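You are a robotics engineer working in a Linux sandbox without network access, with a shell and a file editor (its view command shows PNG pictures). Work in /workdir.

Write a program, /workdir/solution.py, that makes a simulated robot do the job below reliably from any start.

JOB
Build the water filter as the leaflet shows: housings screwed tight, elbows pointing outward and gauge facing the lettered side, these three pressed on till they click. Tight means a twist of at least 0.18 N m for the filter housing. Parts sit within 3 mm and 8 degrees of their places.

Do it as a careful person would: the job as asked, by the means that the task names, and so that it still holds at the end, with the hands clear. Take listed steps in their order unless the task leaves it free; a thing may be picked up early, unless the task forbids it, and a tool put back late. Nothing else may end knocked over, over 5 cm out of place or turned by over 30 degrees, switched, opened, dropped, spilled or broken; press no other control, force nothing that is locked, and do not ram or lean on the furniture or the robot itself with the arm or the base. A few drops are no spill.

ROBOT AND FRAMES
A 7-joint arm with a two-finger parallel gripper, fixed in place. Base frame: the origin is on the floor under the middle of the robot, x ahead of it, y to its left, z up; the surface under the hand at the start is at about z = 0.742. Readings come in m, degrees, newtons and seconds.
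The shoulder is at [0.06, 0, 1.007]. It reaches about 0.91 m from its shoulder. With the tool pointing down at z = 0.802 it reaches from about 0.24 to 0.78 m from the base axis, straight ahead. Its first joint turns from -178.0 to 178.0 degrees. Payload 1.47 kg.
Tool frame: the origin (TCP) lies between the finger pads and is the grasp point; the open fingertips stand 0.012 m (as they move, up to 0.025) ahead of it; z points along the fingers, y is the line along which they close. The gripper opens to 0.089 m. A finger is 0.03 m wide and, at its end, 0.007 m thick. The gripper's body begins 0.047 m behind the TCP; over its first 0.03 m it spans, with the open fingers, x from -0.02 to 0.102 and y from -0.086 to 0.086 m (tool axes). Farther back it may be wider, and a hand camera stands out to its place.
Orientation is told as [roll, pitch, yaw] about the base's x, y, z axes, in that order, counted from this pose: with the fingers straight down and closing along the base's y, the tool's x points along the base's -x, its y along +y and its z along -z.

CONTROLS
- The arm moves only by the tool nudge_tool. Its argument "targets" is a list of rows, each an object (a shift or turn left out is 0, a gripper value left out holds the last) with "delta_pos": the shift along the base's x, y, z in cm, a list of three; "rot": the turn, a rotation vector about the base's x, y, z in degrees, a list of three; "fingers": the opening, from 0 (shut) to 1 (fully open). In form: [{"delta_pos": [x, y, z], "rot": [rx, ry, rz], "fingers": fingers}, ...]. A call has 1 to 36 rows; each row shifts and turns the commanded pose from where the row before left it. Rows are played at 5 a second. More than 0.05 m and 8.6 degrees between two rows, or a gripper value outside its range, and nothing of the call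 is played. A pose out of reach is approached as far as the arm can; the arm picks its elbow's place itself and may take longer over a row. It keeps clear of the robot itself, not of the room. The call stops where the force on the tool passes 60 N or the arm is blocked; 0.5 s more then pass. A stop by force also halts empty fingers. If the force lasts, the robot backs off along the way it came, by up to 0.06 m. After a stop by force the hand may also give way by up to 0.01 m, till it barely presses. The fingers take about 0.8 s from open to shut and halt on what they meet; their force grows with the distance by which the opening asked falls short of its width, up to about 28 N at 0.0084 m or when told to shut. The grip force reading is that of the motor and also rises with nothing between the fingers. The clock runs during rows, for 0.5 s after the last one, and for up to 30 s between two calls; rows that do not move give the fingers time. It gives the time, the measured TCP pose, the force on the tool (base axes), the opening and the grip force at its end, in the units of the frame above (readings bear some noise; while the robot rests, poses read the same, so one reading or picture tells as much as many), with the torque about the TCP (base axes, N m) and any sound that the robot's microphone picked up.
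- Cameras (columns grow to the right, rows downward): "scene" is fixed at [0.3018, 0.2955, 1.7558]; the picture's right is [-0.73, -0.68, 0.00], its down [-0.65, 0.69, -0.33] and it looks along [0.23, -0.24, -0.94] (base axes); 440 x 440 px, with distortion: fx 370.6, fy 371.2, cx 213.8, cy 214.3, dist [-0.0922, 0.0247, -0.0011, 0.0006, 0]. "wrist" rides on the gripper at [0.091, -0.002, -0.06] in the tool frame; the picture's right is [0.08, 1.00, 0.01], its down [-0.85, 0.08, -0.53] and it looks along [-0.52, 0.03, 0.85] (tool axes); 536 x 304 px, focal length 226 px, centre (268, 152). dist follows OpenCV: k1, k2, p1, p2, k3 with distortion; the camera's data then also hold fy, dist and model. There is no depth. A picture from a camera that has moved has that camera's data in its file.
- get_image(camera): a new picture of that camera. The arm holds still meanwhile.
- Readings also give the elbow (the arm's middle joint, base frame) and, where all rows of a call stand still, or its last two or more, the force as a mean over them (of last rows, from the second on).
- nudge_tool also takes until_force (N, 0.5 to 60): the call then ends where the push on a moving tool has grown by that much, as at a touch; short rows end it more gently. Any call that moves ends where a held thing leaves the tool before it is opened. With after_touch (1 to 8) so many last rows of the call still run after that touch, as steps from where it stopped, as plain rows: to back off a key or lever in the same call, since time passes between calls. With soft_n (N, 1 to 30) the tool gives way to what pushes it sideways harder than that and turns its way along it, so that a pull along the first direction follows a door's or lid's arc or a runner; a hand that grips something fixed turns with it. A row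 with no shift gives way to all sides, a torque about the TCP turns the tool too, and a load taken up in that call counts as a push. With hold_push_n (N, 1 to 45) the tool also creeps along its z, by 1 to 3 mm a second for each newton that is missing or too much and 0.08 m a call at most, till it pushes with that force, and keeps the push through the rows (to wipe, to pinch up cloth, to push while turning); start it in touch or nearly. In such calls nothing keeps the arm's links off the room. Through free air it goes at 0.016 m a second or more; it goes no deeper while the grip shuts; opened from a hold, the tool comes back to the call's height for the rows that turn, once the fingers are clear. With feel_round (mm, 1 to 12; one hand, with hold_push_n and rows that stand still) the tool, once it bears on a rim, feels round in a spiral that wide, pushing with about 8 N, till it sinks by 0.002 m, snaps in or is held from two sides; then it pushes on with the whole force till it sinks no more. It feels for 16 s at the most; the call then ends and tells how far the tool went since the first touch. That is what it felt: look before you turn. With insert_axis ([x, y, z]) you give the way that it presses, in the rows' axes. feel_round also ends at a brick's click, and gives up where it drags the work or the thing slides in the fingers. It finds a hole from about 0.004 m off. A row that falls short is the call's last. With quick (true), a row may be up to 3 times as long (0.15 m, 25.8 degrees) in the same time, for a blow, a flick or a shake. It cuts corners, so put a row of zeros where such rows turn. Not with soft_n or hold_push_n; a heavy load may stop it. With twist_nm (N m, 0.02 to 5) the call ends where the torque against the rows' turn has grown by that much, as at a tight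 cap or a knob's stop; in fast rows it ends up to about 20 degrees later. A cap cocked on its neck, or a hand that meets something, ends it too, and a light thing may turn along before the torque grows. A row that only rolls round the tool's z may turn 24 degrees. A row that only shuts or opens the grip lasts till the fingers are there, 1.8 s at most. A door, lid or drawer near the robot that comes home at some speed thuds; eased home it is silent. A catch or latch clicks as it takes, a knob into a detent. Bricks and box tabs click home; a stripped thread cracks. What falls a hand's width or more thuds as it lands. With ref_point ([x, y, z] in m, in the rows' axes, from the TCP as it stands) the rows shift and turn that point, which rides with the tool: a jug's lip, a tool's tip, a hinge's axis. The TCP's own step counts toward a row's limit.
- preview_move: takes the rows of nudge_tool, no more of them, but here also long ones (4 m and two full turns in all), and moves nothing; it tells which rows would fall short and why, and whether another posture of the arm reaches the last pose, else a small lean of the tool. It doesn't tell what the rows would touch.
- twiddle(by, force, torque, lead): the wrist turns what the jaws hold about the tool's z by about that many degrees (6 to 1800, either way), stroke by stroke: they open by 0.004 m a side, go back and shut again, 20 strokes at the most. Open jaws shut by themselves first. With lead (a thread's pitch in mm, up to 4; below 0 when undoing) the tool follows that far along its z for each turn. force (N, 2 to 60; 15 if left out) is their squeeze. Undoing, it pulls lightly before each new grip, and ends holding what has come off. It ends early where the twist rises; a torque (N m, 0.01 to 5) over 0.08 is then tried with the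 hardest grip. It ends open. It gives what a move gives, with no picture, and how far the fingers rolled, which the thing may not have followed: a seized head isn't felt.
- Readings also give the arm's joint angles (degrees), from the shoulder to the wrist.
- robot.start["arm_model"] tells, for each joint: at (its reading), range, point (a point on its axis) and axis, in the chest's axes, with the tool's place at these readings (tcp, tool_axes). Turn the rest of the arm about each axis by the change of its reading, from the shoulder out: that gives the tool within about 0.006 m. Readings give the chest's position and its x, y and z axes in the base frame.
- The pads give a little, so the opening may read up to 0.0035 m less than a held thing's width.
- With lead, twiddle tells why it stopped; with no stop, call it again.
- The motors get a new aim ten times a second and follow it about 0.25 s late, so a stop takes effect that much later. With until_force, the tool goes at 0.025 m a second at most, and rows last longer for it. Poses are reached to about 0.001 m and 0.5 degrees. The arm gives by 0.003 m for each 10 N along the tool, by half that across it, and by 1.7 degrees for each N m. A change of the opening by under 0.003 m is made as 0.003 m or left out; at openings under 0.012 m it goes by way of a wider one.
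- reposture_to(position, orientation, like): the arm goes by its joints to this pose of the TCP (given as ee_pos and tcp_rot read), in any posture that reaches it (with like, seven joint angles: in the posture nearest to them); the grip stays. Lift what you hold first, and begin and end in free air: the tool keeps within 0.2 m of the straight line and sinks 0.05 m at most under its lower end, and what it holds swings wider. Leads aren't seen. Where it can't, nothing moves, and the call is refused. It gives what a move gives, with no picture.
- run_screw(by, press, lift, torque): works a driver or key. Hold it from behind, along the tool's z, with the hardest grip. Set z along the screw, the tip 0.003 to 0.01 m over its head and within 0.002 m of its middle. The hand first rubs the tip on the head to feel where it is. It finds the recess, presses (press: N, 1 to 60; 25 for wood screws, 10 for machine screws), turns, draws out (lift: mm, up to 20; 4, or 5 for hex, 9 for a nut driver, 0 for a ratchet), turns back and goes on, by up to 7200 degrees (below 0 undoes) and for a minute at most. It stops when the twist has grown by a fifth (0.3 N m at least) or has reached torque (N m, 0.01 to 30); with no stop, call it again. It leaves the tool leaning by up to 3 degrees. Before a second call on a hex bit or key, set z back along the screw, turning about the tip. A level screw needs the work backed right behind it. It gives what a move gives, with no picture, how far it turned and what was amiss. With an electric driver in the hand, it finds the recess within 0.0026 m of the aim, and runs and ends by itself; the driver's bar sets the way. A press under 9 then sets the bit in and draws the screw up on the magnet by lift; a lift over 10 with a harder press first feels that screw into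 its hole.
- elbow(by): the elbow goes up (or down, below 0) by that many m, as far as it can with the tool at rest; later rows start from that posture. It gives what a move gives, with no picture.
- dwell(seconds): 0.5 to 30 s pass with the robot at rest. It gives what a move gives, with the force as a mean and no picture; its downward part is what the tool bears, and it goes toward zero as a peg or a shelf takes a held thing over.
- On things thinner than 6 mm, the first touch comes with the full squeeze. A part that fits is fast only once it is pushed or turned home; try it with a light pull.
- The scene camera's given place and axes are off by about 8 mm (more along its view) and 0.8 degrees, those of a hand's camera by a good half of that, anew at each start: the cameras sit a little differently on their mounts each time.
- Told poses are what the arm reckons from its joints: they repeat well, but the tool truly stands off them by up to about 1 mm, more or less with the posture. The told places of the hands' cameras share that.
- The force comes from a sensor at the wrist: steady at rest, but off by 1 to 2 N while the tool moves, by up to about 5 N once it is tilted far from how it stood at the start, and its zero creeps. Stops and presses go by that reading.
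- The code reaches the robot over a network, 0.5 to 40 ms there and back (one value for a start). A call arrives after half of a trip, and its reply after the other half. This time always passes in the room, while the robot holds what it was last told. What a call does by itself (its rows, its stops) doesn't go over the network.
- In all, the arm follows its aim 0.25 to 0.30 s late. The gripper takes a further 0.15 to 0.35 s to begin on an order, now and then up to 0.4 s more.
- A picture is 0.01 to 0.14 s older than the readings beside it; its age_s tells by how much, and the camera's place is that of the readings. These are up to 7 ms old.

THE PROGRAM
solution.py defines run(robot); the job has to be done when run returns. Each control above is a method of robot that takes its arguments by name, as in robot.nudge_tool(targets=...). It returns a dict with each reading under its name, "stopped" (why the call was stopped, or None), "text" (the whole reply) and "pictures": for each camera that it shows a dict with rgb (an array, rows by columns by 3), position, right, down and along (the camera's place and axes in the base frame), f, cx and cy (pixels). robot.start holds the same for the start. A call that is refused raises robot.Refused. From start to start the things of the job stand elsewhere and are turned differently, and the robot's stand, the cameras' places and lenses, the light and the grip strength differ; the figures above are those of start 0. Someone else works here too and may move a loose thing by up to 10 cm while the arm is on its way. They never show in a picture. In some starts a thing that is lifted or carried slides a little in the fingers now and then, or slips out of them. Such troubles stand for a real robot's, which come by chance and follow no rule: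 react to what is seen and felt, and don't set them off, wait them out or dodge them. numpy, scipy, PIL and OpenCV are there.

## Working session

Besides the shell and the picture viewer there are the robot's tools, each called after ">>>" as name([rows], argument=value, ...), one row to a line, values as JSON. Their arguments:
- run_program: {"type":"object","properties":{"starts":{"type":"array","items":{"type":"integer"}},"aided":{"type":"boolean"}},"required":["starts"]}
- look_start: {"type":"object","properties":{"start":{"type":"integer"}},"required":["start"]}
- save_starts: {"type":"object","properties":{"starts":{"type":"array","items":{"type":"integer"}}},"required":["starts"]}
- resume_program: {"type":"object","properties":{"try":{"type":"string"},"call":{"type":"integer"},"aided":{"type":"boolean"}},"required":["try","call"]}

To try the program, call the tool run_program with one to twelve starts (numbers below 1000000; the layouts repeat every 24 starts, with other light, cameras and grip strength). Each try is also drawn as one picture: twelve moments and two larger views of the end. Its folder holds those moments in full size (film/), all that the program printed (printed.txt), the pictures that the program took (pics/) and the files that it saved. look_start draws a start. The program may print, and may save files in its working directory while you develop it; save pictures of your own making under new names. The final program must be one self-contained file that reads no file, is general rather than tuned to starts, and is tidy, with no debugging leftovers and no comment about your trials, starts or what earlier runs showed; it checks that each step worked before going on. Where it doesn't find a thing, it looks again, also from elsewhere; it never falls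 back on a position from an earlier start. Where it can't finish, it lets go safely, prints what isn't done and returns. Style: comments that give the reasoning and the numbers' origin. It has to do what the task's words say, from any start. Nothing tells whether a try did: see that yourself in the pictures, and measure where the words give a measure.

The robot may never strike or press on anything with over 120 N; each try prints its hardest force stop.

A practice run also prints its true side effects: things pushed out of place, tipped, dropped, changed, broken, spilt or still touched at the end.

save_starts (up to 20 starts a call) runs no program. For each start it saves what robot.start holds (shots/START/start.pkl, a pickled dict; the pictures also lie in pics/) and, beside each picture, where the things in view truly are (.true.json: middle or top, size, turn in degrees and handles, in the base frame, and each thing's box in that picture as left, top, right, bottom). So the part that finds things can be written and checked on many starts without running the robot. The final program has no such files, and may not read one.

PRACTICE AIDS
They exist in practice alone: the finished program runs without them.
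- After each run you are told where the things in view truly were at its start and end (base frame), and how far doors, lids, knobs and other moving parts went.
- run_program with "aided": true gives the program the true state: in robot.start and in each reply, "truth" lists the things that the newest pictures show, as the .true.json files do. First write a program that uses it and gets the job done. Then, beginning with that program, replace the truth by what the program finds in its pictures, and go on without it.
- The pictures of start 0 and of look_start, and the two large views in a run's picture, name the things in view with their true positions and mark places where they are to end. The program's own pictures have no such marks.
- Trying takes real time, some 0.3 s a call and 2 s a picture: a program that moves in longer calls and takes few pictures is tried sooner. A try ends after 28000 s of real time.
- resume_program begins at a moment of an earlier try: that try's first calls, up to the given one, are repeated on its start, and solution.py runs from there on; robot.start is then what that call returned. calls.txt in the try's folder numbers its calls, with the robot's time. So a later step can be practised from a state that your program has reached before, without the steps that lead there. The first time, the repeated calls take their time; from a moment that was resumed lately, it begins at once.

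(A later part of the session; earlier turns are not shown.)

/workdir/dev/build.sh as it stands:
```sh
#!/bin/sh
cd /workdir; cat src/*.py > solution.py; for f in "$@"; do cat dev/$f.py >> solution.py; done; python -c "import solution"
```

```bash
cd /workdir && cat src/d_arm* src/e_bench*
```

```text
# --------------------------------------------------------------------- arm

SHOULDER = np.array([0.06, 0.0, 1.007])
NEAREST, FARTHEST = 0.16, 0.636     # shoulder to wrist; the arm is straight at 0.648 m
STIFFNESS = 1900.0      # N/m: what the arm and its servos give under a push from below
STILL = [{}, {}]        # rows that let the arm settle and give a mean force


def leftward(tool):
    """The level direction across the arm when its elbow is up."""
    return unit(np.cross(UP, tool[:3, 3] - 0.247 * tool[:3, 2] - SHOULDER))


def wrist_at(tool, flipped=False):
    """By the arm model the wrist lies 0.247 m behind the TCP and 0.076 m inward,
    or as far outward once it has turned over."""
    inward = unit(np.cross(leftward(tool), tool[:3, 2]))
    return tool[:3, 3] - 0.247 * tool[:3, 2] + (-0.076 if flipped else 0.076) * inward


def wrist_points(tool, depth):
    """The wrist's underside. It is 0.055 m thick around its middle, and its
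    bracket stands out 0.1 m: sideways while the elbow is up, else downward too."""
    return wrist_at(tool) + np.vstack([circle(r, -depth, 20) for r in (0.02, 0.06, 0.1)])


def wrist_angle(tool):
    """The last joint's angle when the elbow is straight up."""
    return wrap(bearing(tool[:3, 3] - SHOULDER) - heading_of(tool))


def row(shift=(0, 0, 0), rotation=(0, 0, 0)):
    return {'delta_pos': [100 * float(s) for s in shift], 'rot': [float(r) for r in rotation]}


def poses_along(poses, step):
    """The way through poses, one row's worth at a time; a row turns by 8.6 degrees at most."""
    way = poses[:1]
    for a, b in zip(poses, poses[1:]):
        shift, rotation = (b - a)[:3, 3], turn_between(a, b)
        count = int(max(np.linalg.norm(shift) / step, np.linalg.norm(rotation) / 8.4)) + 1
        way += [pose(a[:3, 3] + t * shift, spin(t * rotation) @ a[:3, :3])
                for t in np.linspace(0, 1, count + 1)[1:]]
    return way


def rows_along(poses, step):
    way = poses_along(poses, step)
    return [row((b - a)[:3, 3], turn_between(a, b)) for a, b in zip(way, way[1:])]


class Arm:
    """The robot's controls and its latest readings."""

    def __init__(self, robot):
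        self.robot, self.state = robot, robot.start
        # Rows move the commanded pose. The measured one scatters about it by
        # 0.4 mm, so moves are planned from a copy of the commanded one.
        self.aim = self.tool
        self.clicks, self.knocks = 0, 0

    @property
    def tool(self):
        return pose(self.state['ee_pos'], turn('xyz', self.state['tcp_rot']) @ hand_axes(180))

    @property
    def opening(self):
        return self.state['gripper_width']

    @property
    def holds(self):
        """Whether the fingers press on something other than each other."""
        return self.state['grip_force'] > 1.5 and self.opening > 3 * MM

    @property
    def force(self):
        return np.array(self.state.get('mean force', self.state['contact_force']))

    @property
    def twist(self):
        return self.state['ft_torque'][2]

    @property
    def joints(self):
        return self.state['joint angles']

    @property
    def swing(self):
        return abs((self.state['elbow'] - SHOULDER) @ leftward(self.tool))

    @property
    def flipped(self):
        """The wrist may turn over as a tilted hand comes in line with the forearm."""
        return abs(self.joints[4]) > 90

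    def play(self, rows, **options):
        """Play any number of rows; gives the reason for a stop, if any."""
        for first in range(0, len(rows), 36):
            try:
                self.state = self.robot.nudge_tool(targets=rows[first:first + 36], **options)
            except self.robot.Refused as refusal:
                raise Trouble(f'a move was refused ({refusal})') from refusal
            self.clicks += any(word in str(self.state.get('heard')) for word in ('snap', 'click'))
            if self.state['stopped']:
                self.aim = self.tool
                if 'left the tool' in self.state['stopped']:
                    raise Trouble('a part slipped out of the fingers')
                return self.state['stopped']
            if 'out of reach' in self.state['text']:
                self.aim = self.tool
                raise OutOfReach('a pose is out of reach')
        for done in rows:
            self.aim = pose(self.aim[:3, 3] + np.divide(done.get('delta_pos', 0), 100),
                            spin(done.get('rot', (0, 0, 0))) @ self.aim[:3, :3])
        return None

    def within_reach(self, tool):
        """A pose, shifted level toward or from the shoulder if the arm can't take it."""
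        wrist = wrist_at(tool, self.flipped) - SHOULDER
        level = np.hypot(*wrist[:2])
        least, most = np.sqrt(np.maximum(np.square([NEAREST, FARTHEST]) - wrist[2] ** 2, 0))
        return shifted(tool, (np.clip(level, least, most) / level - 1) * wrist * [1, 1, 0])

    def follow(self, poses, step=0.035):
        """Move through free air, skirting the end of the arm's reach. Where the
        arm gets no farther, it backs off along the way."""
        way = [self.aim, *map(self.within_reach, poses_along([self.aim, *poses], step)[1:])]

        def back_off():
            passed = np.argmin([np.linalg.norm(each - self.tool) for each in way[1:]])
            self.play(rows_along([self.aim, *way[passed::-1][:5]], step) + STILL)

        try:
            stopped = self.play(rows_along(way, step) + STILL)
        except OutOfReach:
            back_off()
            raise
        if stopped:
            self.knocks += 1
            back_off()
            raise Trouble(f'a move was stopped ({stopped})')
        # Let the copy drift toward the readings, lest errors add up.
        miss, twist = (self.tool - self.aim)[:3, 3], turn_between(self.aim, self.tool)
        share = 0.35 if np.linalg.norm(miss) < 1.5 * MM and np.linalg.norm(twist) < 1 else 1
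        self.aim = pose(self.aim[:3, 3] + share * miss, spin(share * twist) @ self.aim[:3, :3])

    def go(self, goal):
        """A short and gentle move."""
        self.follow([goal], step=0.012)

    def rise(self, height):
        self.go(shifted(self.aim, height * UP))

    def lower(self, goal, limit=3.5, step=2 * MM):
        """Go toward a pose until something is touched; tells whether it was.
        A stop takes 0.3 s, so 2 mm a row add about 5 N to the limit."""
        return bool(self.play(rows_along([self.aim, goal], step), until_force=limit))

    def fingers(self, opening):
        self.play([{'fingers': float(np.clip(opening / WIDEST, 0, 1))}] + STILL)

    def sweep(self, goal):
        """Poses on the straight way to a goal, with the hand turning the way
        round that the last joint allows. It stops at 175 degrees, and the
        swing of the elbow makes up for some more."""
        start = self.aim
        first = self.joints[6] + wrap(wrist_angle(start) + 180 * self.flipped - self.joints[6])
        last = first + wrap(wrist_angle(goal) - wrist_angle(start))
        if abs(last) > 188:
            last = wrap(last)
        yaw = bearing(goal[:3, 3] - SHOULDER) - bearing(start[:3, 3] - SHOULDER) + first - last
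        rest = turn_between(start, pose(axes=turn('z', -yaw)) @ goal)
        count = int(max(gap(start, goal) / 0.025, (abs(yaw) + np.linalg.norm(rest)) / 8)) + 1
        return [pose(start[:3, 3] + t * (goal - start)[:3, 3],
                     turn('z', t * yaw) @ spin(t * rest) @ start[:3, :3])
                for t in np.linspace(0, 1, count + 1)]

    def raise_elbow(self):
        """The elbow keeps any sideways swing that it has taken on. Near the last
        joint's end that swing is needed; elsewhere it is undone."""
        if self.swing > 0.05 and abs(wrist_angle(self.tool)) < 150:
            with contextlib.suppress(self.robot.Refused):
                self.state = self.robot.elbow(by=0.3)
                self.aim = self.tool

    def unwind(self, position):
        """If need be, go by the joints to the plain posture, with the elbow up and the
        camera outward, at a position straight ahead; this needs free air."""
        if self.swing > 0.05 or abs(self.joints[2]) > 30 or self.flipped:
            with contextlib.suppress(self.robot.Refused):
                self.state = self.robot.reposture_to(
                    position=position.tolist(), orientation=[0, 0, 180],
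                    like=[0, 0, 0, 110, 0, 70, 0])
                self.aim = self.tool


class Press:
    """A push straight down, from a hand that just touches.

    The bending arm turns half of a plain push into a sideways one, which
    would drag the loose head. So the push is built up in steps that cancel
    the sideways force, and it is taken back along the same line."""

    def __init__(self, arm):
        arm.play(STILL)
        self.arm, self.zero = arm, arm.force
        self.travel, self.clicks = np.zeros(3), arm.clicks
        # Measured: 0.38 mm toward the shoulder for each mm down pushes straight.
        self.slant = 0.38 * unit((SHOULDER - arm.tool[:3, 3]) * [1, 1, 0])

    def __enter__(self):
        return self

    def __exit__(self, *_):
        self.arm.play([row(-self.travel / 6)] * 6 + STILL)

    @property
    def force(self):
        return self.arm.force - self.zero

    def build_up(self, newtons):
        """Push until the force is reached or something clicks."""
        for _ in range(25):
            if self.arm.clicks > self.clicks or self.force[2] > newtons - 1:
                return
            down = min(2.5 * MM, (newtons - self.force[2]) / STIFFNESS)
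            aside = np.clip(0.2 * MM * self.force * [1, 1, 0], -1.5 * MM, 1.5 * MM)
            shift = down * (self.slant - UP) + aside
            self.travel += shift
            if self.arm.play([row(shift)] + STILL + STILL):
                return


# ------------------------------------------------------------------- bench

@dataclass(eq=False)
class Part:
    kind: Kind
    pose: np.ndarray            # where it was last known to be
    seat: np.ndarray = None     # its seat on the head, while it is there
    fast: bool = False          # screwed or clicked on: lifting it would lift the head
    lost: bool = False          # it has fallen, or was not where it was thought to be

    @property
    def stands(self):
        return lean(self.pose) < 15


class Relief:
    """The heights of what stands on the table, on a grid."""

    STEP, CORNER, CELLS = 2.5 * MM, np.array([0.1, -0.8]), (360, 640)

    def __init__(self, table):
        self.height = np.full(self.CELLS, table, np.float32)
        self.widened = {}

    def cells(self, points):
        cells = np.round((points[:, :2] - self.CORNER) / self.STEP)
        return np.clip(cells, 0, np.subtract(self.CELLS, 1)).astype(np.int32)

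    def points(self):
        places = self.CORNER + self.STEP * np.indices(self.CELLS).reshape(2, -1).T
        return np.c_[places, self.height.ravel()]

    def add(self, points):
        """Fill the points' convex hull up to the highest of them."""
        mask = np.zeros(self.CELLS, np.uint8)
        cv2.fillConvexPoly(mask, cv2.convexHull(self.cells(points)[:, ::-1].copy()), 1)
        np.maximum(self.height, points[:, 2].max(), out=self.height, where=mask > 0)

    def under(self, points, margin=0.0):
        """The greatest height within `margin` of each point."""
        if margin not in self.widened:
            width = 2 * round(margin / self.STEP) + 1
            self.widened[margin] = cv2.dilate(
                self.height, cv2.getStructuringElement(cv2.MORPH_ELLIPSE, (width, width)))
        return self.widened[margin][tuple(self.cells(points).T)]

    def shortfall(self, points, margin):
        """How far the points have to rise to be clear."""
        return (self.under(points, margin) - points[:, 2]).max()

    def room(self, points):
        """The level distance by which the points are clear, in coarse steps."""
        return next((margin for margin in (0.04, 0.02, 0.01, 0.005, 0.0025)
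                     if self.shortfall(points, margin) < 0), 0)


class Bench:
    """What is known of the table: the head, the trays and the parts."""

    def __init__(self, head, size):
        self.head, self.size = head, size
        self.table = head[2, 3] - HEAD_HEIGHT * size
        self.trays, self.parts = [], []
        self.bumps = []         # places where a finger has met something unseen

    def on_head(self, seat):
        """The pose of a seat, which is given in the head's millimetres."""
        return self.head @ pose(seat[:3, 3] * self.size, seat[:3, :3])

    def levelled(self, frame):
        """A pose of the head, set flat on the table."""
        return pose((*frame[:2, 3], self.head[2, 3]), turn('z', bearing(frame[:3, 0])))

    def move_head(self, frame):
        self.head = self.levelled(frame)
        for part in self.parts:
            if part.seat is not None:
                part.pose = self.on_head(part.seat)

    def hull(self, part):
        return apply(scaled(part.pose, self.size), part.kind.shape.hull)

    def uppermost(self):
        """The mounted parts that no other covers."""
        mounted = [part for part in self.parts if part.seat is not None]
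        mounted.sort(key=lambda part: self.hull(part)[:, 2].max())
        return list({tuple(part.seat[:2, 3]): part for part in mounted}.values())

    def neighbours(self, frame, reach, but=None):
        """The parts near a frame, as (shape, pose in that frame's millimetres)."""
        back = np.linalg.inv(scaled(frame, self.size))
        return [(part.kind.shape, back @ scaled(part.pose, self.size)) for part in self.parts
                if part is not but and not part.lost and gap(part.pose, frame) < reach]

    def seen_head(self):
        """The head's shape, less what the parts hide."""
        return HEAD.covered_by(self.neighbours(self.head, 0.18))

    def seen(self, part):
        """A part's shape, less what the head and other parts hide."""
        head = np.linalg.inv(scaled(part.pose, self.size)) @ scaled(self.head, self.size)
        others = self.neighbours(part.pose, 0.12, part)
        return part.kind.shape.covered_by([(FITTINGS, head), *others])

    def ground(self):
        """The relief of all that a part can rest on."""
        relief = Relief(self.table)
        for corners in self.trays:
            relief.add(corners - (TRAY_RIM - TRAY_FLOOR) * UP)
        relief.add(apply(scaled(self.head, self.size), CORNERS))
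        return relief

    def on_tray(self, frame):
        return abs(self.ground().under(frame[None, :3, 3])[0] - self.table - TRAY_FLOOR) < MM

    def spots(self):
        """The free places on and around the trays and the head. While a tray is
        still unknown, it may be anywhere."""
        if len(self.trays) < 2:
            spots = Relief(self.table + TRAY_FLOOR).points()
            spots = spots[(abs(spots - self.head[:3, 3]) < (0.3, 0.55, 1)).all(1)]
        else:
            spots, corners = self.ground().points(), np.vstack(self.trays)
            around = abs(spots - corners.mean(0)) < np.ptp(corners, axis=0) / 2 + (0.1, 0.06, 1)
            spots = spots[around.all(1) & (self.behind(spots) < 0)]
        taken = Relief(0.0)
        for part in self.parts:
            if not part.lost:
                taken.add(self.hull(part))
        # Nearer than the arm's least reach there is only the robot itself.
        return spots[(taken.under(spots) == 0) & (spots[:, 0] > 0.24)]

    def relief(self, without=()):
        """The relief of all that the hand has to keep clear of."""
        relief, head = self.ground(), scaled(self.head, self.size)
        for corners in self.trays:
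            for a, b, c in zip(np.roll(corners, 1, 0), corners, np.roll(corners, -1, 0)):
                # The rim is 6 mm thick, and its bends cut off the corners.
                inward, onward = unit(a - b), unit(c - b)
                relief.add(np.array([b, c, c + 0.006 * inward, b + 0.006 * inward]))
                relief.add(np.array([b, b + 0.024 * inward, b + 0.024 * onward]))
        for piece in FITTINGS.solids:
            relief.add(apply(head, Shape([piece]).hull))
        for points in self.bumps:
            relief.add(points)
        for part in self.parts:
            if part not in without:
                for piece in part.kind.shape.solids:
                    relief.add(apply(scaled(part.pose, self.size), Shape([piece]).hull))
        return relief

    def overhang(self, points):
        """How far points reach into where the wall may be. The table's right
        end stands against it, at least 15 mm past the tray."""
        return max(0.0, np.vstack(self.trays)[:, 1].min() - 0.015 - points[:, 1].min())

    def behind(self, points):
        """How far points reach into where the leaflet may be. It stands at least
        2 cm behind the trays' far corners and leans back by 1 in 4 or more."""
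        a, b = (corners[corners[:, 0].argmax()] for corners in self.trays)
        back = unit(np.cross(a - b, UP)) * np.sign(a[1] - b[1])
        return (points - a) @ (back - UP / 4) - 0.02

    def cost(self, tool, opening, relief):
        """How awkward a pose of the hand is."""
        if strain(tool) > AWKWARD:
            return np.inf
        points = apply(tool, hand_points(round(opening, 3)))
        room = relief.room(np.vstack([points, wrist_points(tool, 0.06)]))
        beyond = self.overhang(points) + max(0.0, self.behind(points).max()) / 3
        return strain(tool) + beyond / MM + (0.012 / room if room else np.inf)


# ---------------------------------------------------------------- planning

AWKWARD = 12        # the greatest cost that is tried
PLAY = 0.014        # by how much the fingers open wider than what they take
TILTS = (0, 8, -8, 16, -16, 24, -28)    # farther down, the camera would meet the table
FLATTEST = 62       # the tilt past which the wrist would meet the table

# The tool's pose in the part's frame, the part's width between the pads, and
# the way in which the part is to rest when it is put down again.
Grip = namedtuple('Grip', 'tool width rest')


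def strain(tool):
    """What a pose costs in reach, in lean and in turning of the wrist. A hand that is
    laid over has to be far out and point away from the robot, or the elbow swings down."""
    reach = np.linalg.norm(wrist_at(shifted(tool, 0.05 * UP)) - SHOULDER)
    least, easy_turn = (NEAREST, 140) if lean(tool) > 140 else (0.29, 15)
    if not least < reach < FARTHEST:
        return np.inf
    return (max(0.0, reach - 0.6, least + 0.05 - reach) / 0.01 + min(2.0, (180 - lean(tool)) / 15)
            + (wrist_angle(tool) / easy_turn) ** 2)


def cheapest(options, cost):
    """The option of least cost, or None if all are too awkward."""
    costs = [cost(option) for option in options]
    return options[np.argmin(costs)] if min(costs, default=np.inf) < AWKWARD else None


def grip_at(kind, size, tips, axes, rest):
    """The grip with the fingertips at `tips`, centred on what is between the pads."""
    x, y, z = ((size * kind.shape.hull - tips) @ axes).T
    across = y[(abs(x) < HALF_FINGER) & (z > -0.025) & (z < 0.002)]
    width, middle = np.ptp(across), (across.min() + across.max()) / 2
    return Grip(pose(tips + axes @ [0, middle, -tip_reach(width)], axes), width, rest)


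def standing_grips(kind, size, sides, tilts):
    """Grips on a standing part, with the camera toward its bearings `sides`."""
    grips = []
    # A low part can be taken off centre, which keeps the fingers off a tray's rim.
    offsets = (0, 7 * MM, -7 * MM) if kind.tips < 5 else (0,)
    for side, tilt, offset in itertools.product(sides, tilts, offsets):
        # A tilted finger's lower corner is the one at the fingertips' height.
        height = kind.tips * size + HALF_FINGER * abs(np.sin(np.radians(tilt)))
        if kind.height * size - height + offset * np.tan(np.radians(tilt)) > 4.5 * MM:
            tips = turn('z', side) @ [offset, 0, height]
            grips.append(grip_at(kind, size, tips, hand_axes(side, tilt), UPRIGHT))
    return grips


def lying_grips(kind, size, axes, righting):
    """Grips across the axis of a part that does not stand. One that is
    `righting` has the camera toward the part's top, since only the camera's
    side of the hand can be raised far. It gains a quarter turn at the most."""
    down, fallen = -axes[2], lean(axes)
    waist = kind.waist * size * UP
    height = (size * kind.shape.hull @ down).max() - waist @ down
    ways = [(side, fallen) for side in (range(0, 360, 30) if fallen > 150 else [bearing(down)])]
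    if not righting:
        ways.append((bearing(down) + 180, -fallen))
    tilts = [tilt for tilt in TILTS if not righting or min(fallen, 90) + tilt <= FLATTEST]
    grips = []
    for (side, angle), tilt, deepest in itertools.product(ways, tilts, (0.012, 0.005)):
        depth = min(deepest, height - 1.5 * MM - HALF_FINGER * abs(np.sin(np.radians(tilt))))
        raised = turn('y', 90) @ turn('z', -side) if fallen > 150 else UPRIGHT
        grips.append(grip_at(kind, size, waist + depth * down, hand_axes(side, angle + tilt),
                             raised if righting else axes))
    return grips


def useful_grips(kind, size, axes):
    """Grips that mount a standing part, or that raise a fallen one."""
    if lean(axes) > 15:
        return lying_grips(kind, size, axes, righting=True)
    if kind.side is None:
        return standing_grips(kind, size, range(0, 360, 10), (0, 8, -8, 16, 24))
    # Leaning toward the camera keeps the wrist off the housings.
    return standing_grips(kind, size, [kind.side], (-8, -16))


def other_grips(kind, size, axes):
    """Grips that only serve to put a part somewhere better."""
    if lean(axes) > 15:
        return lying_grips(kind, size, axes, righting=False)
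    sides = range(0, 360, 10 if kind.side is None else 90)
    return standing_grips(kind, size, sides, (*TILTS, 36))


def plan_grip(bench, part, grips, over=None, without=()):
    """The best of the grips or None; with it, the hand has to reach `over` too."""
    relief = bench.relief([part, *without])

    def cost(grip):
        tips = apply(grip.tool, tip_reach(grip.width) * UP)
        off_centre = np.linalg.norm(tips[:2]) / 0.01 if part.kind.tips < 5 else 0
        then = 0 if over is None else strain(facing(part.kind, over, grip) @ grip.tool)
        return bench.cost(part.pose @ grip.tool, grip.width + PLAY, relief) + off_centre + then / 2

    return cheapest(grips(part.kind, bench.size, part.pose[:3, :3]), cost)


def in_the_way(bench, part):
    """The loose parts but for which the hand could get at a part."""
    loose = [p for p in bench.parts if p.seat is None and not p.lost and p is not part]
    grip = plan_grip(bench, part, other_grips, without=loose)
    if not grip:
        return []
    hand = apply(part.pose @ grip.tool, hand_points(round(grip.width + PLAY, 3)))
    return [other for other in loose
            if not bench.relief([p for p in bench.parts if p is not other]).room(hand)]


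def facing(kind, seat, grip):
    """A round part's seat is turned so that the camera is behind the head,
    which leaves the last joint in the middle of its range."""
    return yawed(seat, 90 - heading_of(grip.tool)) if kind.side is None else seat


def plan_parking(bench, part, grip, away_from=None):
    """Where on a tray to put a held part so that it is easy to take again, or None."""
    kind, relief = part.kind, bench.relief(without=[part])
    rest, floor = resting(kind, grip.rest, bench.size), bench.table + TRAY_FLOOR
    then = useful_grips(kind, bench.size, grip.rest)[0]
    if kind.side is None and lean(rest) < 15:
        then = standing_grips(kind, bench.size, [heading_of(grip.tool)], [0])[0]
    spots = relief.points().reshape(*Relief.CELLS, 3)[::10, ::10].reshape(-1, 3)
    spots = spots[(abs(spots[:, 2] - floor) < MM) & (relief.under(spots, 0.02) < floor + MM)]
    if away_from:       # by the hand's half width and a housing's
        spots = spots[np.linalg.norm(spots - bench.hull(away_from).mean(0), axis=1) > 0.15]
    # A finger's corner may stand out under a part that is laid over.
    raised = max(0.0, MM - apply(rest @ grip.tool, hand_points(round(grip.width, 3)))[:, 2].min())

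    def cost(place):
        room = relief.room(apply(scaled(place, bench.size), kind.shape.hull) + MM * UP)
        if not room:
            return np.inf
        return (bench.cost(shifted(place @ grip.tool, raised * UP), grip.width + PLAY, relief)
                + bench.cost(place @ then.tool, then.width + PLAY, relief)
                + 0.02 / room + gap(place, part.pose) / 0.1) / 3

    return cheapest([pose(spot, turn('z', yaw)) @ rest
                     for spot in spots for yaw in range(0, 360, 15)], cost)


def plan_look(bench, relief, point, side):
    """The lowest easy pose in which the shut fingers point at a point, with the
    camera some `side` degrees round from the far side; or None."""
    outward = turn('z', bearing(point - SHOULDER))
    tools = [pose(point, outward @ turn('y', -tilt) @ hand_axes(side + more)) @ pose(-distance * UP)
             for tilt in (0, 15, 30) for more in (0, -30, 30) for distance in (0.1, 0.16, 0.22)]
    return cheapest(tools, lambda tool: bench.cost(shifted(tool, -0.025 * UP), 0, relief)
                    + 15 * (tool[2, 3] - point[2]) + abs(wrap(wrist_angle(tool) + side)) / 30)


def plan_dragging(bench, part, opening):
    """The pose that puts one fingertip on a hemmed-in part, and the shift that
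    draws the part into the open."""
    relief, hull = bench.relief(without=[part]), bench.hull(part)
    top = np.array([*(hull.min(0) + hull.max(0))[:2] / 2, hull[:, 2].max()])
    # Rubber clings to the tray as it does to the pad, so the finger's corner
    # is hooked into the washer's hole.
    tilt, corner = (25, -HALF_FINGER) if part.kind is WASHER else (0, 0)
    tip = pose((-corner, -opening / 2 - 0.0035, -tip_reach(opening)))
    tool = cheapest([pose(top, hand_axes(heading, tilt)) @ tip for heading in range(0, 360, 10)],
                    lambda tool: bench.cost(shifted(tool, 3 * MM * UP), opening, relief))
    low = np.ptp(hull[:, 2]) < np.ptp(hull[:, :2], axis=0).max() or lean(part.pose) > 45
    if tool is None or not low:     # a tall part would tip over
        raise Trouble(f'there is no room to take the {part.kind.name}')
    free = ndimage.distance_transform_edt(relief.height < hull[:, 2].min() + 3 * MM)
    shift = max(circle(0.03, 0, 16), key=lambda shift: np.minimum(
        free[tuple(relief.cells(top + np.outer([0.3, 0.6, 1], shift)).T)], 24).sum()
        - 50 * np.linalg.norm(top + shift - bench.head[:3, 3]))
    return tool, shift
```

```bash
cd /workdir && sed -n 1,330p src/f_job*
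```

```text
# ----------------------------------------------------------------- looking

HOME = pose((0.45, 0.0, 1.06), hand_axes(0))
TABLE_GUESS = 0.742     # as given, to 1 cm; it only begins the search for the head
LOOK_DOWN = hand_axes(0, 28)    # the camera looks 31 degrees toward the fingers
SPREADS = (0.05, 0.09, 0.02)    # half the distance between an overview's two rows, in turn


class Scout:
    """Moves the hand about and keeps the bench up to date by its camera."""

    def __init__(self, robot):
        self.arm = Arm(robot)
        self.mount = np.eye(4)      # the camera's true seat against its told one
        self.bench = None
        self.held, self.grip, self.origin = None, None, None
        self.parking = False        # whether a place for the held part has been tried

    def look(self):
        picture = self.arm.robot.get_image(camera='wrist')['pictures']['wrist']
        return View(picture, self.arm.tool, self.arm.opening, self.mount)

    def go_home(self):
        """Rise over everything and come to the middle before turning the hand."""
        arm = self.arm
        home = shifted(HOME, 0.12 * bool(self.held) * UP)   # a housing hangs that far down
        arm.rise(max(0.0, home[2, 3] - 0.06 - arm.tool[2, 3]))
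        axes = turn('z', -bearing(arm.tool[:3, 3] - SHOULDER)) @ arm.tool[:3, :3]
        with contextlib.suppress(OutOfReach):   # up here, the joints can do the rest
            arm.follow(arm.sweep(pose(home[:3, 3], axes)))
        arm.unwind(home[:3, 3])
        arm.follow(arm.sweep(home))

    def travel(self, goal):
        """Go to a pose; where the arm's posture doesn't lead there, from a fresh one."""
        try:
            self.pass_over(goal)
        except OutOfReach:
            self.go_home()
            self.pass_over(goal)

    def pass_over(self, goal):
        """Go to a pose, passing 25 mm over whatever stands in the way."""
        arm, bench = self.arm, self.bench
        points = hand_points(round(arm.opening, 3))
        if self.held:
            load = scaled(np.linalg.inv(self.grip.tool), bench.size)
            points = np.vstack([points, apply(load, self.held.kind.shape.hull)])
        relief, way = bench.relief(without=[self.held]), arm.sweep(goal)
        for step in way[1:-1]:
            step[1, 3] += bench.overhang(apply(step, points))
        # Twice, since a higher way may be drawn inward, over other things.
        for span in (1, 3):
            swept = (np.vstack([apply(step, points), wrist_points(step, 0.11)])
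                     for step in map(arm.within_reach, way))
            need = np.array([step[2, 3] + max(0.0, 0.025 + relief.shortfall(body, 0.02))
                             for step, body in zip(way, swept)])
            # Climb at once to the greatest height needed; sink a step after the need.
            need = np.maximum.accumulate(need[::-1])[::-1]
            for step, height in zip(way, ndimage.maximum_filter1d(need, span)):
                step[2, 3] = height
        arm.follow([way[0], *way])
        arm.raise_elbow()
        arm.follow([way[-1], goal], step=0.02)

    def hover(self, part, tool):
        """The pose straight over `tool` at which the fingers just clear a part."""
        tips = apply(tool, np.vstack(fingertips(self.arm.opening)))[:, 2].min()
        return shifted(tool, max(0.0, self.bench.hull(part)[:, 2].max() + 0.014 - tips) * UP)

    def views_from(self, places):
        """Pictures straight down, from 10 cm over the tallest parts."""
        views = []
        self.arm.fingers(0)         # shut fingers hide the least
        for x, y in places:
            self.arm.follow(self.arm.sweep(pose((x, y, 1.04), LOOK_DOWN)))
            views.append(self.look())
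        return views

    def overview(self, spread):
        """Two rows of pictures from tray to tray; they stand 0.3 m to either side."""
        bench = self.bench
        x, y, _ = np.mean(bench.trays, (0, 1)) if bench.trays else bench.head[:3, 3]
        across = y + np.linspace(-0.29, 0.29, 4)
        return self.views_from([(x - 0.04 - spread, y) for y in across]
                               + [(x - 0.04 + spread, y) for y in across[::-1]])

    def measure_head(self, x):
        """Find the head, feel its height and calibrate the camera on it."""
        def sight(view, head, size):    # with the slack of an uncalibrated camera
            return refit(HEAD, head, size, [view], (7, 7, 3, 0.7, 0.7, 2))

        arm = self.arm
        views = self.views_from([(x, -0.14), (x, 0.2), (x, 0.03)])
        found = [find_head(view, HEAD, TABLE_GUESS + HEAD_HEIGHT * MM) for view in views]
        guesses = [(head, size) for score, head, size in found if score > GOOD]
        if not guesses:
            raise Trouble('the filter head is not to be seen')
        # One picture may be off by a whole socket; the others then disagree.
        head, size = max(guesses, key=lambda guess: sum(sight(view, *guess)[1] for view in views))
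        middle, behind = apply(scaled(head, size), [0, 25, 0]), bearing(head[:3, 1])
        arm.follow(arm.sweep(pose((*middle[:2], 1.0), hand_axes(behind))))
        for side, tilt, height in ((140, 0, 0.09), (75, 18, 0.16), (-75, 18, 0.16),
                                   (-140, 0, 0.09), (0, 25, 0.12), (0, 0, 0.09)):
            arm.follow(arm.sweep(pose(middle + height * UP, hand_axes(behind + side, tilt))))
            views.append(self.look())
        fits = [(view, *sight(view, head, size)) for view in views]
        sightings = [(view, frame, size) for view, frame, score in fits if score > CLEAR]
        _, frame, score = fits[-1]
        if score <= CLEAR or len(sightings) < 6:
            raise Trouble('the filter head is not where it seemed to be')
        # The face between the first two dots is bare.
        bare = apply(scaled(frame, size), [-PITCH / 2, -5, 0]) + tip_reach(0) * UP
        arm.follow([pose(bare + height * UP, hand_axes(behind)) for height in (0.06, 0.025)])
        if not arm.lower(shifted(arm.tool, -0.05 * UP), step=1.4 * MM):
            raise Trouble('the filter head is not to be felt')
        top = arm.tool[2, 3] - tip_reach(0)
        arm.follow([pose((*bare[:2], 1.0), hand_axes(behind))])
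        mount, head, size = calibrate(sightings, top)
        if min(agreement(HEAD, head, size, [view])[0] for view, _, _ in sightings) < GOOD:
            raise Trouble('the pictures of the filter head do not agree')
        self.mount, self.bench = mount, Bench(head, size)

    def find(self, kind, count, views):
        """The poses of `count` parts of a kind that are not known yet. They most
        likely stand, and on a tray; elsewhere there is much that may look like them."""
        bench, spots, found = self.bench, self.bench.spots(), []
        for rests, doubt in (([UPRIGHT], 0), (kind.rests, 0.1)):
            if sum(rank > CLEAR for rank, _ in found) < count:
                for score, frame in search(kind, bench.size, views, spots, rests):
                    astray = len(bench.trays) == 2 and not bench.on_tray(frame)
                    found.append((score - doubt - 0.3 * astray, frame))
                found = apart(found)
        if len(found) < count:
            raise Trouble(f'the {kind.name} is not to be seen')
        return [frame for _, frame in found[:count]]

    def find_parts(self, views):
        """Find the trays and all fifteen parts; gives the cartridges' kinds in
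        the order of the head's dots."""
        bench, size = self.bench, self.bench.size
        # The easiest to see come first, as their places are then out of question.
        for kind, count in ((CAP, 3), (HOUSING, 3), (WASHER, 3), (INLET, 1), (GAUGE, 1),
                            (ANY_CARTRIDGE, 3), (OUTLET, 1)):
            frames = self.find(kind, count, views)
            bench.parts += [Part(kind, frame) for frame in frames]
            if kind in (CAP, HOUSING):      # each stand on one of the trays
                inside = np.array([*np.mean(frames, 0)[:2, 3], bench.table + TRAY_RIM])
                bench.trays.append(find_tray(views, inside))
        probe, axis = CARTRIDGES['black'].shape, np.outer(np.arange(0, 70, 2), UP)
        cartridges = [part for part in bench.parts if part.kind is ANY_CARTRIDGE]
        shades = [shade(views, probe.covered_by(bench.neighbours(part.pose, 0.3, part)),
                        scaled(part.pose, size), axis, 'black') for part in cartridges]
        for part, name in zip(cartridges, colour_names(shades)):
            part.kind = CARTRIDGES[name]
        dots = [shade(views, HEAD, scaled(bench.head, size), dot[None], 'dark') for dot in DOTS]
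        return [CARTRIDGES[name] for name in colour_names(dots)]

    def survey(self):
        """Find the whole kit, looking from other places if need be."""
        for x, spread in zip((0.5, 0.44, 0.56), SPREADS):
            try:
                self.go_home()
                self.measure_head(x)
                return self.find_parts(self.overview(spread))
            except Trouble as trouble:
                print(f'Looking again: {trouble}.')
        raise Trouble('the kit was not found complete')

    def take_stock(self, views):
        """Find the head and the loose parts again after something went amiss."""
        bench, size, shape = self.bench, self.bench.size, self.bench.seen_head()
        near = nearest(views, bench.head[:3, 3])
        guesses = [bench.head] + [find_head(view, shape, bench.head[2, 3])[1] for view in near]
        head, score = max((refit(shape, bench.levelled(guess), size, near, (4, 4, 0, 0, 0, 3))
                           for guess in guesses if guess is not None), key=lambda f: f[1])
        if score < GOOD:
            raise Trouble('the filter head is not to be seen')
        bench.move_head(head)
        for part in bench.parts:
            if part.seat is None and not part.lost:
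                near, slack = nearest(views, part.pose[:3, 3]), (4, 4, 0, 0, 0, part.kind.yaw_slack)
                frame, score = fit(bench.seen(part), part.pose, size, near, slack)
                part.pose, part.lost = (part.pose, True) if score < FAIR else (frame, False)
        for part in bench.parts:
            if part.lost:
                self.find_again(part, views)

    def find_again(self, part, views):
        """Look closely where a lost part seems to be, nearby places first."""
        bench, last = self.bench, part.pose
        found = search_any_way(part.kind, bench.size, views, bench.spots())
        for _, frame in sorted(found, key=lambda f: 0.4 * gap(f[1], last) - f[0])[:3]:
            part.pose = frame
            if self.look_closer(part):
                return
        part.pose = last

    def look_closer(self, part):
        """Find how a part rests near its supposed pose; tells whether it is there.
        That takes several sides: from one, a small part that stands looks much
        like one that lies a little farther off."""
        bench, views = self.bench, []
        middle, relief = bench.hull(part).mean(0), bench.relief()
        self.arm.fingers(0)
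        for side in (-100, 0, 100):
            tool = plan_look(bench, relief, middle, side)
            if tool is not None:
                self.travel(tool)
                views.append(self.look())
        part.lost = True
        spots = bench.spots()
        spots = spots[np.linalg.norm((spots - middle)[:, :2], axis=1) < 0.09]
        for _, frame in search_any_way(part.kind, bench.size, views, spots)[:1]:
            part.pose, part.lost, bench.bumps = frame, False, []
        return not part.lost

    def track_head(self, view):
        """The head is loose, so it is found anew in each picture that is acted on."""
        bench = self.bench
        frame, score = refit(bench.seen_head(), bench.head, bench.size, [view],
                             (3, 3, 0.3, 0.1, 0.1, 3))
        stayed = gap(frame, bench.head) < 2 * MM    # within one picture's error
        if score < (WEAK if stayed else GOOD):
            raise Trouble('the filter head is no longer where it was')
        bench.move_head(0.65 * frame + 0.35 * bench.head if stayed else frame)

    def track_loose(self, part, view):
        """Check a part where it was last seen, and refine its pose."""
        size, rock = self.bench.size, 0 if part.stands else 3
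        frame, score = refit(self.bench.seen(part), part.pose, size, [view],
                             (4, 4, 0.3, rock, rock, part.kind.yaw_slack))
        if score < WEAK:
            part.lost = True
            raise Trouble(f'the {part.kind.name} is no longer where it was')
        part.pose = right_way_round(part.kind, frame, size, [view])

    def track_load(self, view, slack):
        """The held part's pose and agreement, with the slack counted at the pads."""
        bench, part = self.bench, self.held
        part.pose = view.tool @ np.linalg.inv(self.grip.tool)
        pads = view.tool @ pose((tip_reach(self.grip.width) - 0.008) * UP)
        return refit(bench.seen(part), part.pose, bench.size, [view], slack, pads)

    def check_load(self, view, limit):
        """One picture shows that the load has slid, but hardly how far along the
        line of sight. So a part that has is put down and taken afresh; a small
        difference on that line is the pictures' error, and is split between them."""
        part, sight = self.held, turn('z', heading_of(view.tool))[:, 0]
        # Only a tall part, seen along different lines at its two ends, shows how
        # it has sunk. Only the gauge's round dial can roll between the pads.
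        sink, roll = 4 * (part.kind.height > 50), 3 * (part.kind is GAUGE)
        frame, score = self.track_load(view, (4, 0.5, sink, roll, 3, 0))
        if score < WEAK or gap(frame, part.pose) > limit:
            raise Trouble(f'the {part.kind.name} has slid in the fingers')
        shift = (frame - part.pose)[:3, 3]
        part.pose = shifted(part.pose, shift - sight * (shift @ sight) / 2)
        self.grip = self.grip._replace(tool=np.linalg.inv(part.pose) @ view.tool)


# ---------------------------------------------------------------- handling

class Handler(Scout):
    """Picks parts up, and turns them until they can be mounted."""

    def approach(self, part, grip):
        """Look at a part from just above; tells whether the grip still suits it."""
        planned = part.pose
        if abs(self.arm.joints[2]) > 60 or self.arm.flipped:    # the arm has wound itself up
            self.go_home()
        self.arm.fingers(grip.width + PLAY)
        self.travel(self.hover(part, planned @ grip.tool))
        self.track_loose(part, self.look())
        return close(planned, part.pose, 4 * MM, 12)

    def take(self, part, grip):
        """Close the fingers on a part that the hand is over."""
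        arm, goal = self.arm, part.pose @ grip.tool
        arm.go(self.hover(part, goal))
        if arm.lower(goal, step=3 * MM):
            if arm.tool[2, 3] > goal[2, 3] + 2.5 * MM:
                self.bench.bumps += [apply(arm.tool, tip) for tip in fingertips(arm.opening)]
                raise Trouble(f'the fingers met something at the {part.kind.name}')
            arm.rise(1.5 * MM)
        # Some 6 N hold the rubber washer and leave its hole nearly round.
        arm.fingers(grip.width - 2.8 * MM if part.kind is WASHER else 0)
        if not arm.holds or abs(arm.opening - grip.width) > 4.5 * MM:
            arm.fingers(grip.width + PLAY)
            part.lost = True
            raise Trouble(f'the fingers missed the {part.kind.name}')
        self.held, self.origin, self.parking, self.bench.bumps = part, part.pose, False, []
        # The fingers have centred the part between them; the picture shows the rest.
        higher = (arm.tool - goal)[2, 3] * part.pose[2, :3]
        self.grip = grip._replace(tool=shifted(grip.tool, higher))
        frame, _ = self.track_load(self.look(), (0.6, 0.3, 0, 0, 0, 0))
        self.grip = grip._replace(tool=np.linalg.inv(frame) @ arm.tool)

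    def let_go(self, part, frame):
        """Leave a part at the given pose and rise clear of it."""
        part.pose, self.held = frame, None
        self.arm.fingers(self.arm.opening + 0.01)
        self.arm.go(self.hover(part, self.arm.aim))

    def park(self, away_from=None):
        """Put the held part down on a free place of a tray, or else back where it was."""
        self.held.seat = None
        place = None if self.parking else plan_parking(self.bench, self.held, self.grip, away_from)
        place, self.parking = self.origin if place is None else place, True
        self.travel(shifted(place @ self.grip.tool, 0.025 * UP))
        self.arm.lower(shifted(place @ self.grip.tool, -0.012 * UP), step=1.4 * MM)
        self.let_go(self.held, place)

    def withdraw(self):
        """Empty the hand without dropping or lifting anything, and take it away."""
        arm = self.arm
        arm.play(STILL + STILL)     # fingers that have lost their load need time to shut
        if self.held and arm.holds:
            self.park()
        elif self.held:
            part, self.held = self.held, None
            part.pose, part.lost = arm.tool @ np.linalg.inv(self.grip.tool), part.seat is None
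        elif arm.holds:
            arm.fingers(arm.opening + PLAY)
        self.go_home()

    def drag_clear(self, part):
        """Draw a part that the fingers can't get round into the open."""
        arm = self.arm
        arm.fingers(0.045)
        tool, shift = plan_dragging(self.bench, part, arm.opening)
```

```bash
cd /workdir && sed -n 331,700p src/f_job*
```

```text
        self.travel(shifted(tool, 0.02 * UP))
        arm.lower(shifted(tool, -0.008 * UP), step=MM)
        push = shifted(arm.aim, -4 / STIFFNESS * UP)
        arm.play(rows_along([arm.aim, push, shifted(push, shift)], 2 * MM), until_force=15)
        arm.rise(0.025)

    def make_room(self, part):
        """Set aside what keeps the hand from a part, or else move the part itself."""
        for other in in_the_way(self.bench, part):
            grip = plan_grip(self.bench, other, other_grips)
            if grip:
                if self.approach(other, grip):
                    self.take(other, grip)
                    self.park(away_from=part)
                return
        self.drag_clear(part)

    def fetch(self, part, over):
        """Get a part into the hand by a grip that can bring it to the pose `over`."""
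        bench, hemmed_in = self.bench, False
        for _ in range(12):
            grip = plan_grip(bench, part, useful_grips, over if part.stands else None)
            final = grip and part.stands
            grip = grip or plan_grip(bench, part, other_grips)
            if not grip:
                if hemmed_in:       # by a close look too
                    self.make_room(part)
                if not self.look_closer(part):
                    raise Trouble(f'the {part.kind.name} is no longer where it was')
            elif self.approach(part, grip):
                self.take(part, grip)
                if final:
                    return
                self.park()
            hemmed_in = not grip
        raise Trouble(f'the {part.kind.name} does not come to stand right')


# ---------------------------------------------------------------- building

# Where else to try when a part meets its peg's top, in mm along and across the
# line of sight. A picture tells least along that line, so it comes first.
OFFSETS = ((0, 0), (1.5, 0), (-1.5, 0), (0, 1.5), (0, -1.5), (3, 0), (-3, 0))
ATTEMPTS = 9
THREAD_PITCH = 3.0      # mm, by how far a housing sinks in one turn
TIGHT = 0.22            # N m: the 0.18 asked for, with room for the sensor's error


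class Step:
    """One part of the leaflet, with its seat in the head's millimetres."""

    def __init__(self, kind, at, yaw=0):
        self.kind, self.seat = kind, pose(at, turn('z', yaw))
        self.offsets = itertools.cycle(OFFSETS)
        self.part, self.checked, self.setbacks = None, False, 0

    @property
    def done(self):
        return self.checked and self.part.seat is self.seat


def leaflet(cartridges):
    """The leaflet's steps in its order."""
    # The sockets farthest from a part's tray come first, so that nothing is
    # carried over what has just been mounted.
    sockets = list(zip(SOCKETS, cartridges))
    return ([Step(WASHER, at) for at, _ in sockets[::-1]]
            + [Step(kind, at + 9 * UP) for at, kind in sockets[::-1]]
            + [Step(CAP, at + 94 * UP) for at, _ in sockets[::-1]]
            + [Step(HOUSING, at) for at, _ in sockets]
            + [Step(INLET, INLET_PIN, 180), Step(OUTLET, OUTLET_PIN), Step(GAUGE, GAUGE_PIN, -90)])


class Builder(Handler):
    """Puts the filter together."""

    @contextlib.contextmanager
    def listening(self, part):
        """A push fit is fast if a click is heard meanwhile."""
        clicks = self.arm.clicks
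        try:
            yield
        finally:
            part.fast |= part.kind.side is not None and self.arm.clicks > clicks

    def line_up(self, seat, height):
        """Hold the load's foot `height` mm over its seat, by a picture of both."""
        arm, bench = self.arm, self.bench

        def goal():
            return shifted(bench.on_head(seat) @ self.grip.tool, height * bench.size * UP)

        for _ in range(4):
            if gap(goal(), arm.tool) > 0.015:
                self.travel(goal())
            elif arm.lower(goal(), step=4 * MM):
                raise Trouble(f'the {self.held.kind.name} met something over its seat')
            view = self.look()
            self.check_load(view, 2.6 * MM)
            self.track_head(view)
            if close(goal(), arm.tool, 3 * MM, 3):
                return
        raise Trouble(f'the {self.held.kind.name} does not come to rest over its seat')

    def put_on(self, seat, offsets):
        """Slide the held part over its peg and leave it there."""
        arm, bench, part = self.arm, self.bench, self.held
        kind, size = part.kind, bench.size
        turned = facing(kind, seat, self.grip)
        if kind.hollow:
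            self.line_up(turned, kind.entry)
        for offset in itertools.islice(offsets, len(OFFSETS)):
            self.line_up(turned, kind.peg + 14)
            home = bench.on_head(turned) @ self.grip.tool
            home = shifted(home, turn('z', heading_of(home)) @ [*offset, 0] * MM)
            arm.go(shifted(home, (kind.peg + 5) * size * UP))
            # A close fit rubs with up to 8 N as it centres itself.
            with self.listening(part):
                arm.lower(shifted(home, (kind.short - 3) * size * UP), limit=10, step=MM)
            if part.fast or arm.tool[2, 3] - home[2, 3] < size * (kind.peg + kind.short) / 2:
                if kind is WASHER:
                    self.check_load(self.look(), 4 * MM)
                part.seat = seat
                self.let_go(part, shifted(bench.on_head(seat), kind.short * size * UP))
                return
            arm.rise(0.008)
        raise Trouble(f'the {kind.name} does not go onto its seat')

    def height_over_seat(self, part, view):
        """How many mm a part on its peg is short of its seat, or None if it
        isn't on it. Since the peg centres it, one picture gives that to 0.5 mm."""
        bench, kind = self.bench, part.kind
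        part.pose = seat = bench.on_head(part.seat)
        if kind is WASHER:
            height = washer_height(view, scaled(seat, bench.size))
            part.pose = shifted(seat, (height or 0) * bench.size * UP)
            return height
        frame, score = refit(bench.seen(part), seat, bench.size, [view],
                             (0.4, 0.4, 4, 0, 0, kind.yaw_slack))
        frame = right_way_round(kind, frame, bench.size, [view])
        # Of the 8 degrees allowed, 2 are left for the picture's error.
        if score < WEAK or not close(seat, frame, 3 * MM, 6):
            return None
        part.pose = frame
        return (frame - seat)[2, 3] / bench.size

    def inspect(self, part):
        """Look at a part on its peg, if need be from several places; gives its
        height over the seat, with the hand left above it."""
        bench, kind = self.bench, part.kind
        grip = useful_grips(kind, bench.size, UPRIGHT)[0]
        if self.arm.opening < grip.width:
            self.arm.fingers(grip.width + PLAY)
        for yaw, higher in ((0, 0), (0, 0.03), (12, 0.06)):
            tool = bench.on_head(yawed(facing(kind, part.seat, grip), yaw)) @ grip.tool
            self.travel(shifted(self.hover(part, tool), higher * UP))
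            view = self.look()
            self.track_head(view)
            height = self.height_over_seat(part, view)
            if height is not None:
                return height
        if not part.fast:
            part.seat, part.lost = None, True
        raise Trouble(f'the {kind.name} does not sit right')

    def press_on(self, part, newtons):
        """Push on a part's top with the fingertips; in a grip it would slide."""
        arm, bench = self.arm, self.bench
        arm.fingers(0.018 if part.kind is WASHER else 0)    # astride the spigot, or shut
        axes = hand_axes(heading_of(arm.tool))
        top = apply(scaled(bench.on_head(part.seat), bench.size), part.kind.height * UP)
        # 3 mm toward the camera keep the wrist off the housings.
        home = pose(top + tip_reach(0) * UP + 3 * MM * axes[:, 0], axes)
        arm.go(shifted(self.hover(part, home), -6 * MM * UP))
        with self.listening(part):
            if not arm.lower(shifted(home, -5 * MM * UP), step=MM):
                part.seat, part.lost = None, True
                raise Trouble(f'the {part.kind.name} is not to be felt')
            with Press(arm) as press:
                press.build_up(newtons)
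        arm.rise(0.014)

    def settle(self, part):
        """See that a washer, a cartridge or a cap is all the way down."""
        if self.inspect(part) > 2:
            self.press_on(part, 20)
            if self.inspect(part) > 2.5:
                part.seat = None
                raise Trouble(f'the {part.kind.name} sticks on its way down')

    def click_home(self, part):
        """Press on a push fit, unless it has clicked as it was put on."""
        self.inspect(part)
        if not part.fast:
            self.press_on(part, 50)     # the hardest fits take about 42 N
        if not part.fast:
            height = self.inspect(part)
            if height > 2 * part.kind.short:    # surely loose, so it can be taken off again
                part.seat = None
            if height > part.kind.short / 3:
                raise Trouble(f'the {part.kind.name} does not click')

    def screw_down(self, part):
        """Turn a housing that stands on its thread until it is tight. The thread
        has 2.3 turns, which is four strokes of the wrist."""
        arm, size = self.arm, self.bench.size
        knob = standing_grips(HOUSING, size, [0], [0])[0]
        self.inspect(part)
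        for _ in range(7):
            foot = part.pose[:3, 3] + 2 * MM * UP
            start = pose(foot, turn('z', bearing(foot - SHOULDER) + 140)) @ knob.tool
            arm.follow(arm.sweep(self.hover(part, start)))
            if arm.lower(start, step=4 * MM):
                raise Trouble('the fingers met something at a filter housing')
            arm.play(STILL)
            zero, part.fast = arm.twist, True
            arm.fingers(0)
            # It runs free with 0.02 N m; the hand sinks with the thread.
            lead = -THREAD_PITCH * size * 10 / 360 * UP
            tight = arm.play([row(lead, -10 * UP)] * 26, twist_nm=0.07) and self.tighten(zero)
            self.let_go(part, part.pose)
            height = self.inspect(part)
            if tight and height < 2.5:
                return
            if height > (HOUSING.peg + HOUSING.short) / 2:
                part.seat, part.fast = None, False
                raise Trouble('a filter housing does not take its thread')
        raise Trouble('a filter housing does not come down tight')

    def tighten(self, zero):
        """The last 30 degrees, in which the seal takes 0.15 to 0.3 N m; tells whether
        the twist was enough. By itself the head would turn along at 0.25 N m; pushed
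        onto the table with 22 N it stands twice that. The steps are small because
        the thread ends at a hard stop, where a degree adds 0.6 N m."""
        twists = []
        with Press(self.arm) as press:
            press.build_up(22)
            for _ in range(60):
                self.arm.play([row(rotation=-0.7 * UP)] + STILL)
                twists.append(self.arm.twist - zero)
                if twists[-1] > np.clip(min(twists[-4:]) + 0.08, 0.3, 0.42):
                    break
        return max(twists) > TIGHT

    def mount_part(self, step):
        """Do a step, or what is left of it."""
        bench, kind = self.bench, step.kind
        step.checked = False
        if step.part is None or step.part.seat is not step.seat:
            step.part = min((p for p in bench.parts if p.kind is kind and p.seat is None),
                            key=lambda p: p.lost + gap(p.pose, bench.head))
            if step.part.lost:
                raise Trouble(f'the {kind.name} is not to be seen')
            self.fetch(step.part, bench.on_head(shifted(step.seat, kind.entry * UP)))
            self.put_on(step.seat, step.offsets)
        if kind is HOUSING:
            self.screw_down(step.part)
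        elif kind.side is None:
            self.settle(step.part)
        else:
            self.click_home(step.part)
        step.checked = True

    def recover(self, step):
        """Empty the hand and see how things are after a setback in a step."""
        bench = self.bench
        over_seat = gap(self.arm.tool, bench.on_head(step.seat)) < 0.02
        if over_seat and self.held and self.held is step.part:
            step.part.seat = step.seat      # if it has fallen here, then onto its peg
        self.withdraw()
        views = self.overview(SPREADS[step.setbacks % len(SPREADS)])
        self.take_stock(views)
        # What fell may have knocked a cartridge or a cap off its seat.
        for part in bench.uppermost():
            near = nearest(views, part.pose[:3, 3])
            _, score = fit(bench.seen(part), part.pose, bench.size, near, (1, 1, 1, 0, 0, 0))
            if score < CLEAR and not part.fast and part is not step.part:
                self.settle(part)

    def build(self, steps):
        """Work through the steps, always at the first that is not done."""
        amiss = False
        while step := next((step for step in steps if not step.done), None):
            try:
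                if amiss:
                    self.recover(step)
                self.mount_part(step)
                amiss = False
            except Trouble as trouble:
                amiss, step.setbacks = True, step.setbacks + 1
                # After three knocks, something unseen must be in the arm's way.
                if step.setbacks == ATTEMPTS or self.arm.knocks > 2:
                    raise
                print(f'Trying again: {trouble}.')

    def stand_clear(self):
        for _ in range(3):
            with contextlib.suppress(Trouble):
                self.withdraw()
                return
        print('Not done: the hand could not be taken clear.')


def run(robot):
    builder = Builder(robot)
    steps = leaflet(CARTRIDGES.values())
    try:
        steps = leaflet(builder.survey())
        builder.build(steps)
        print('The filter is built.')
    except (Trouble, ValueError) as trouble:    # the latter: a fit with nothing to go by
        left = ', '.join(step.kind.name for step in steps if not step.done)
        print(f'Not done: {trouble}. Still to mount: {left}.')
    finally:
        builder.stand_clear()
```

```bash
cd /workdir && cp -r src keep/src_036 && dev/build.sh debug && df -h /workdir | tail -1 && du -sh runs && ls runs | tail -5
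```

```text
/dev/vda        252G  3.8G   78G   5% /
2.4G	runs
031_start21
032_start22
033_start21
034_start21
035_start13
```

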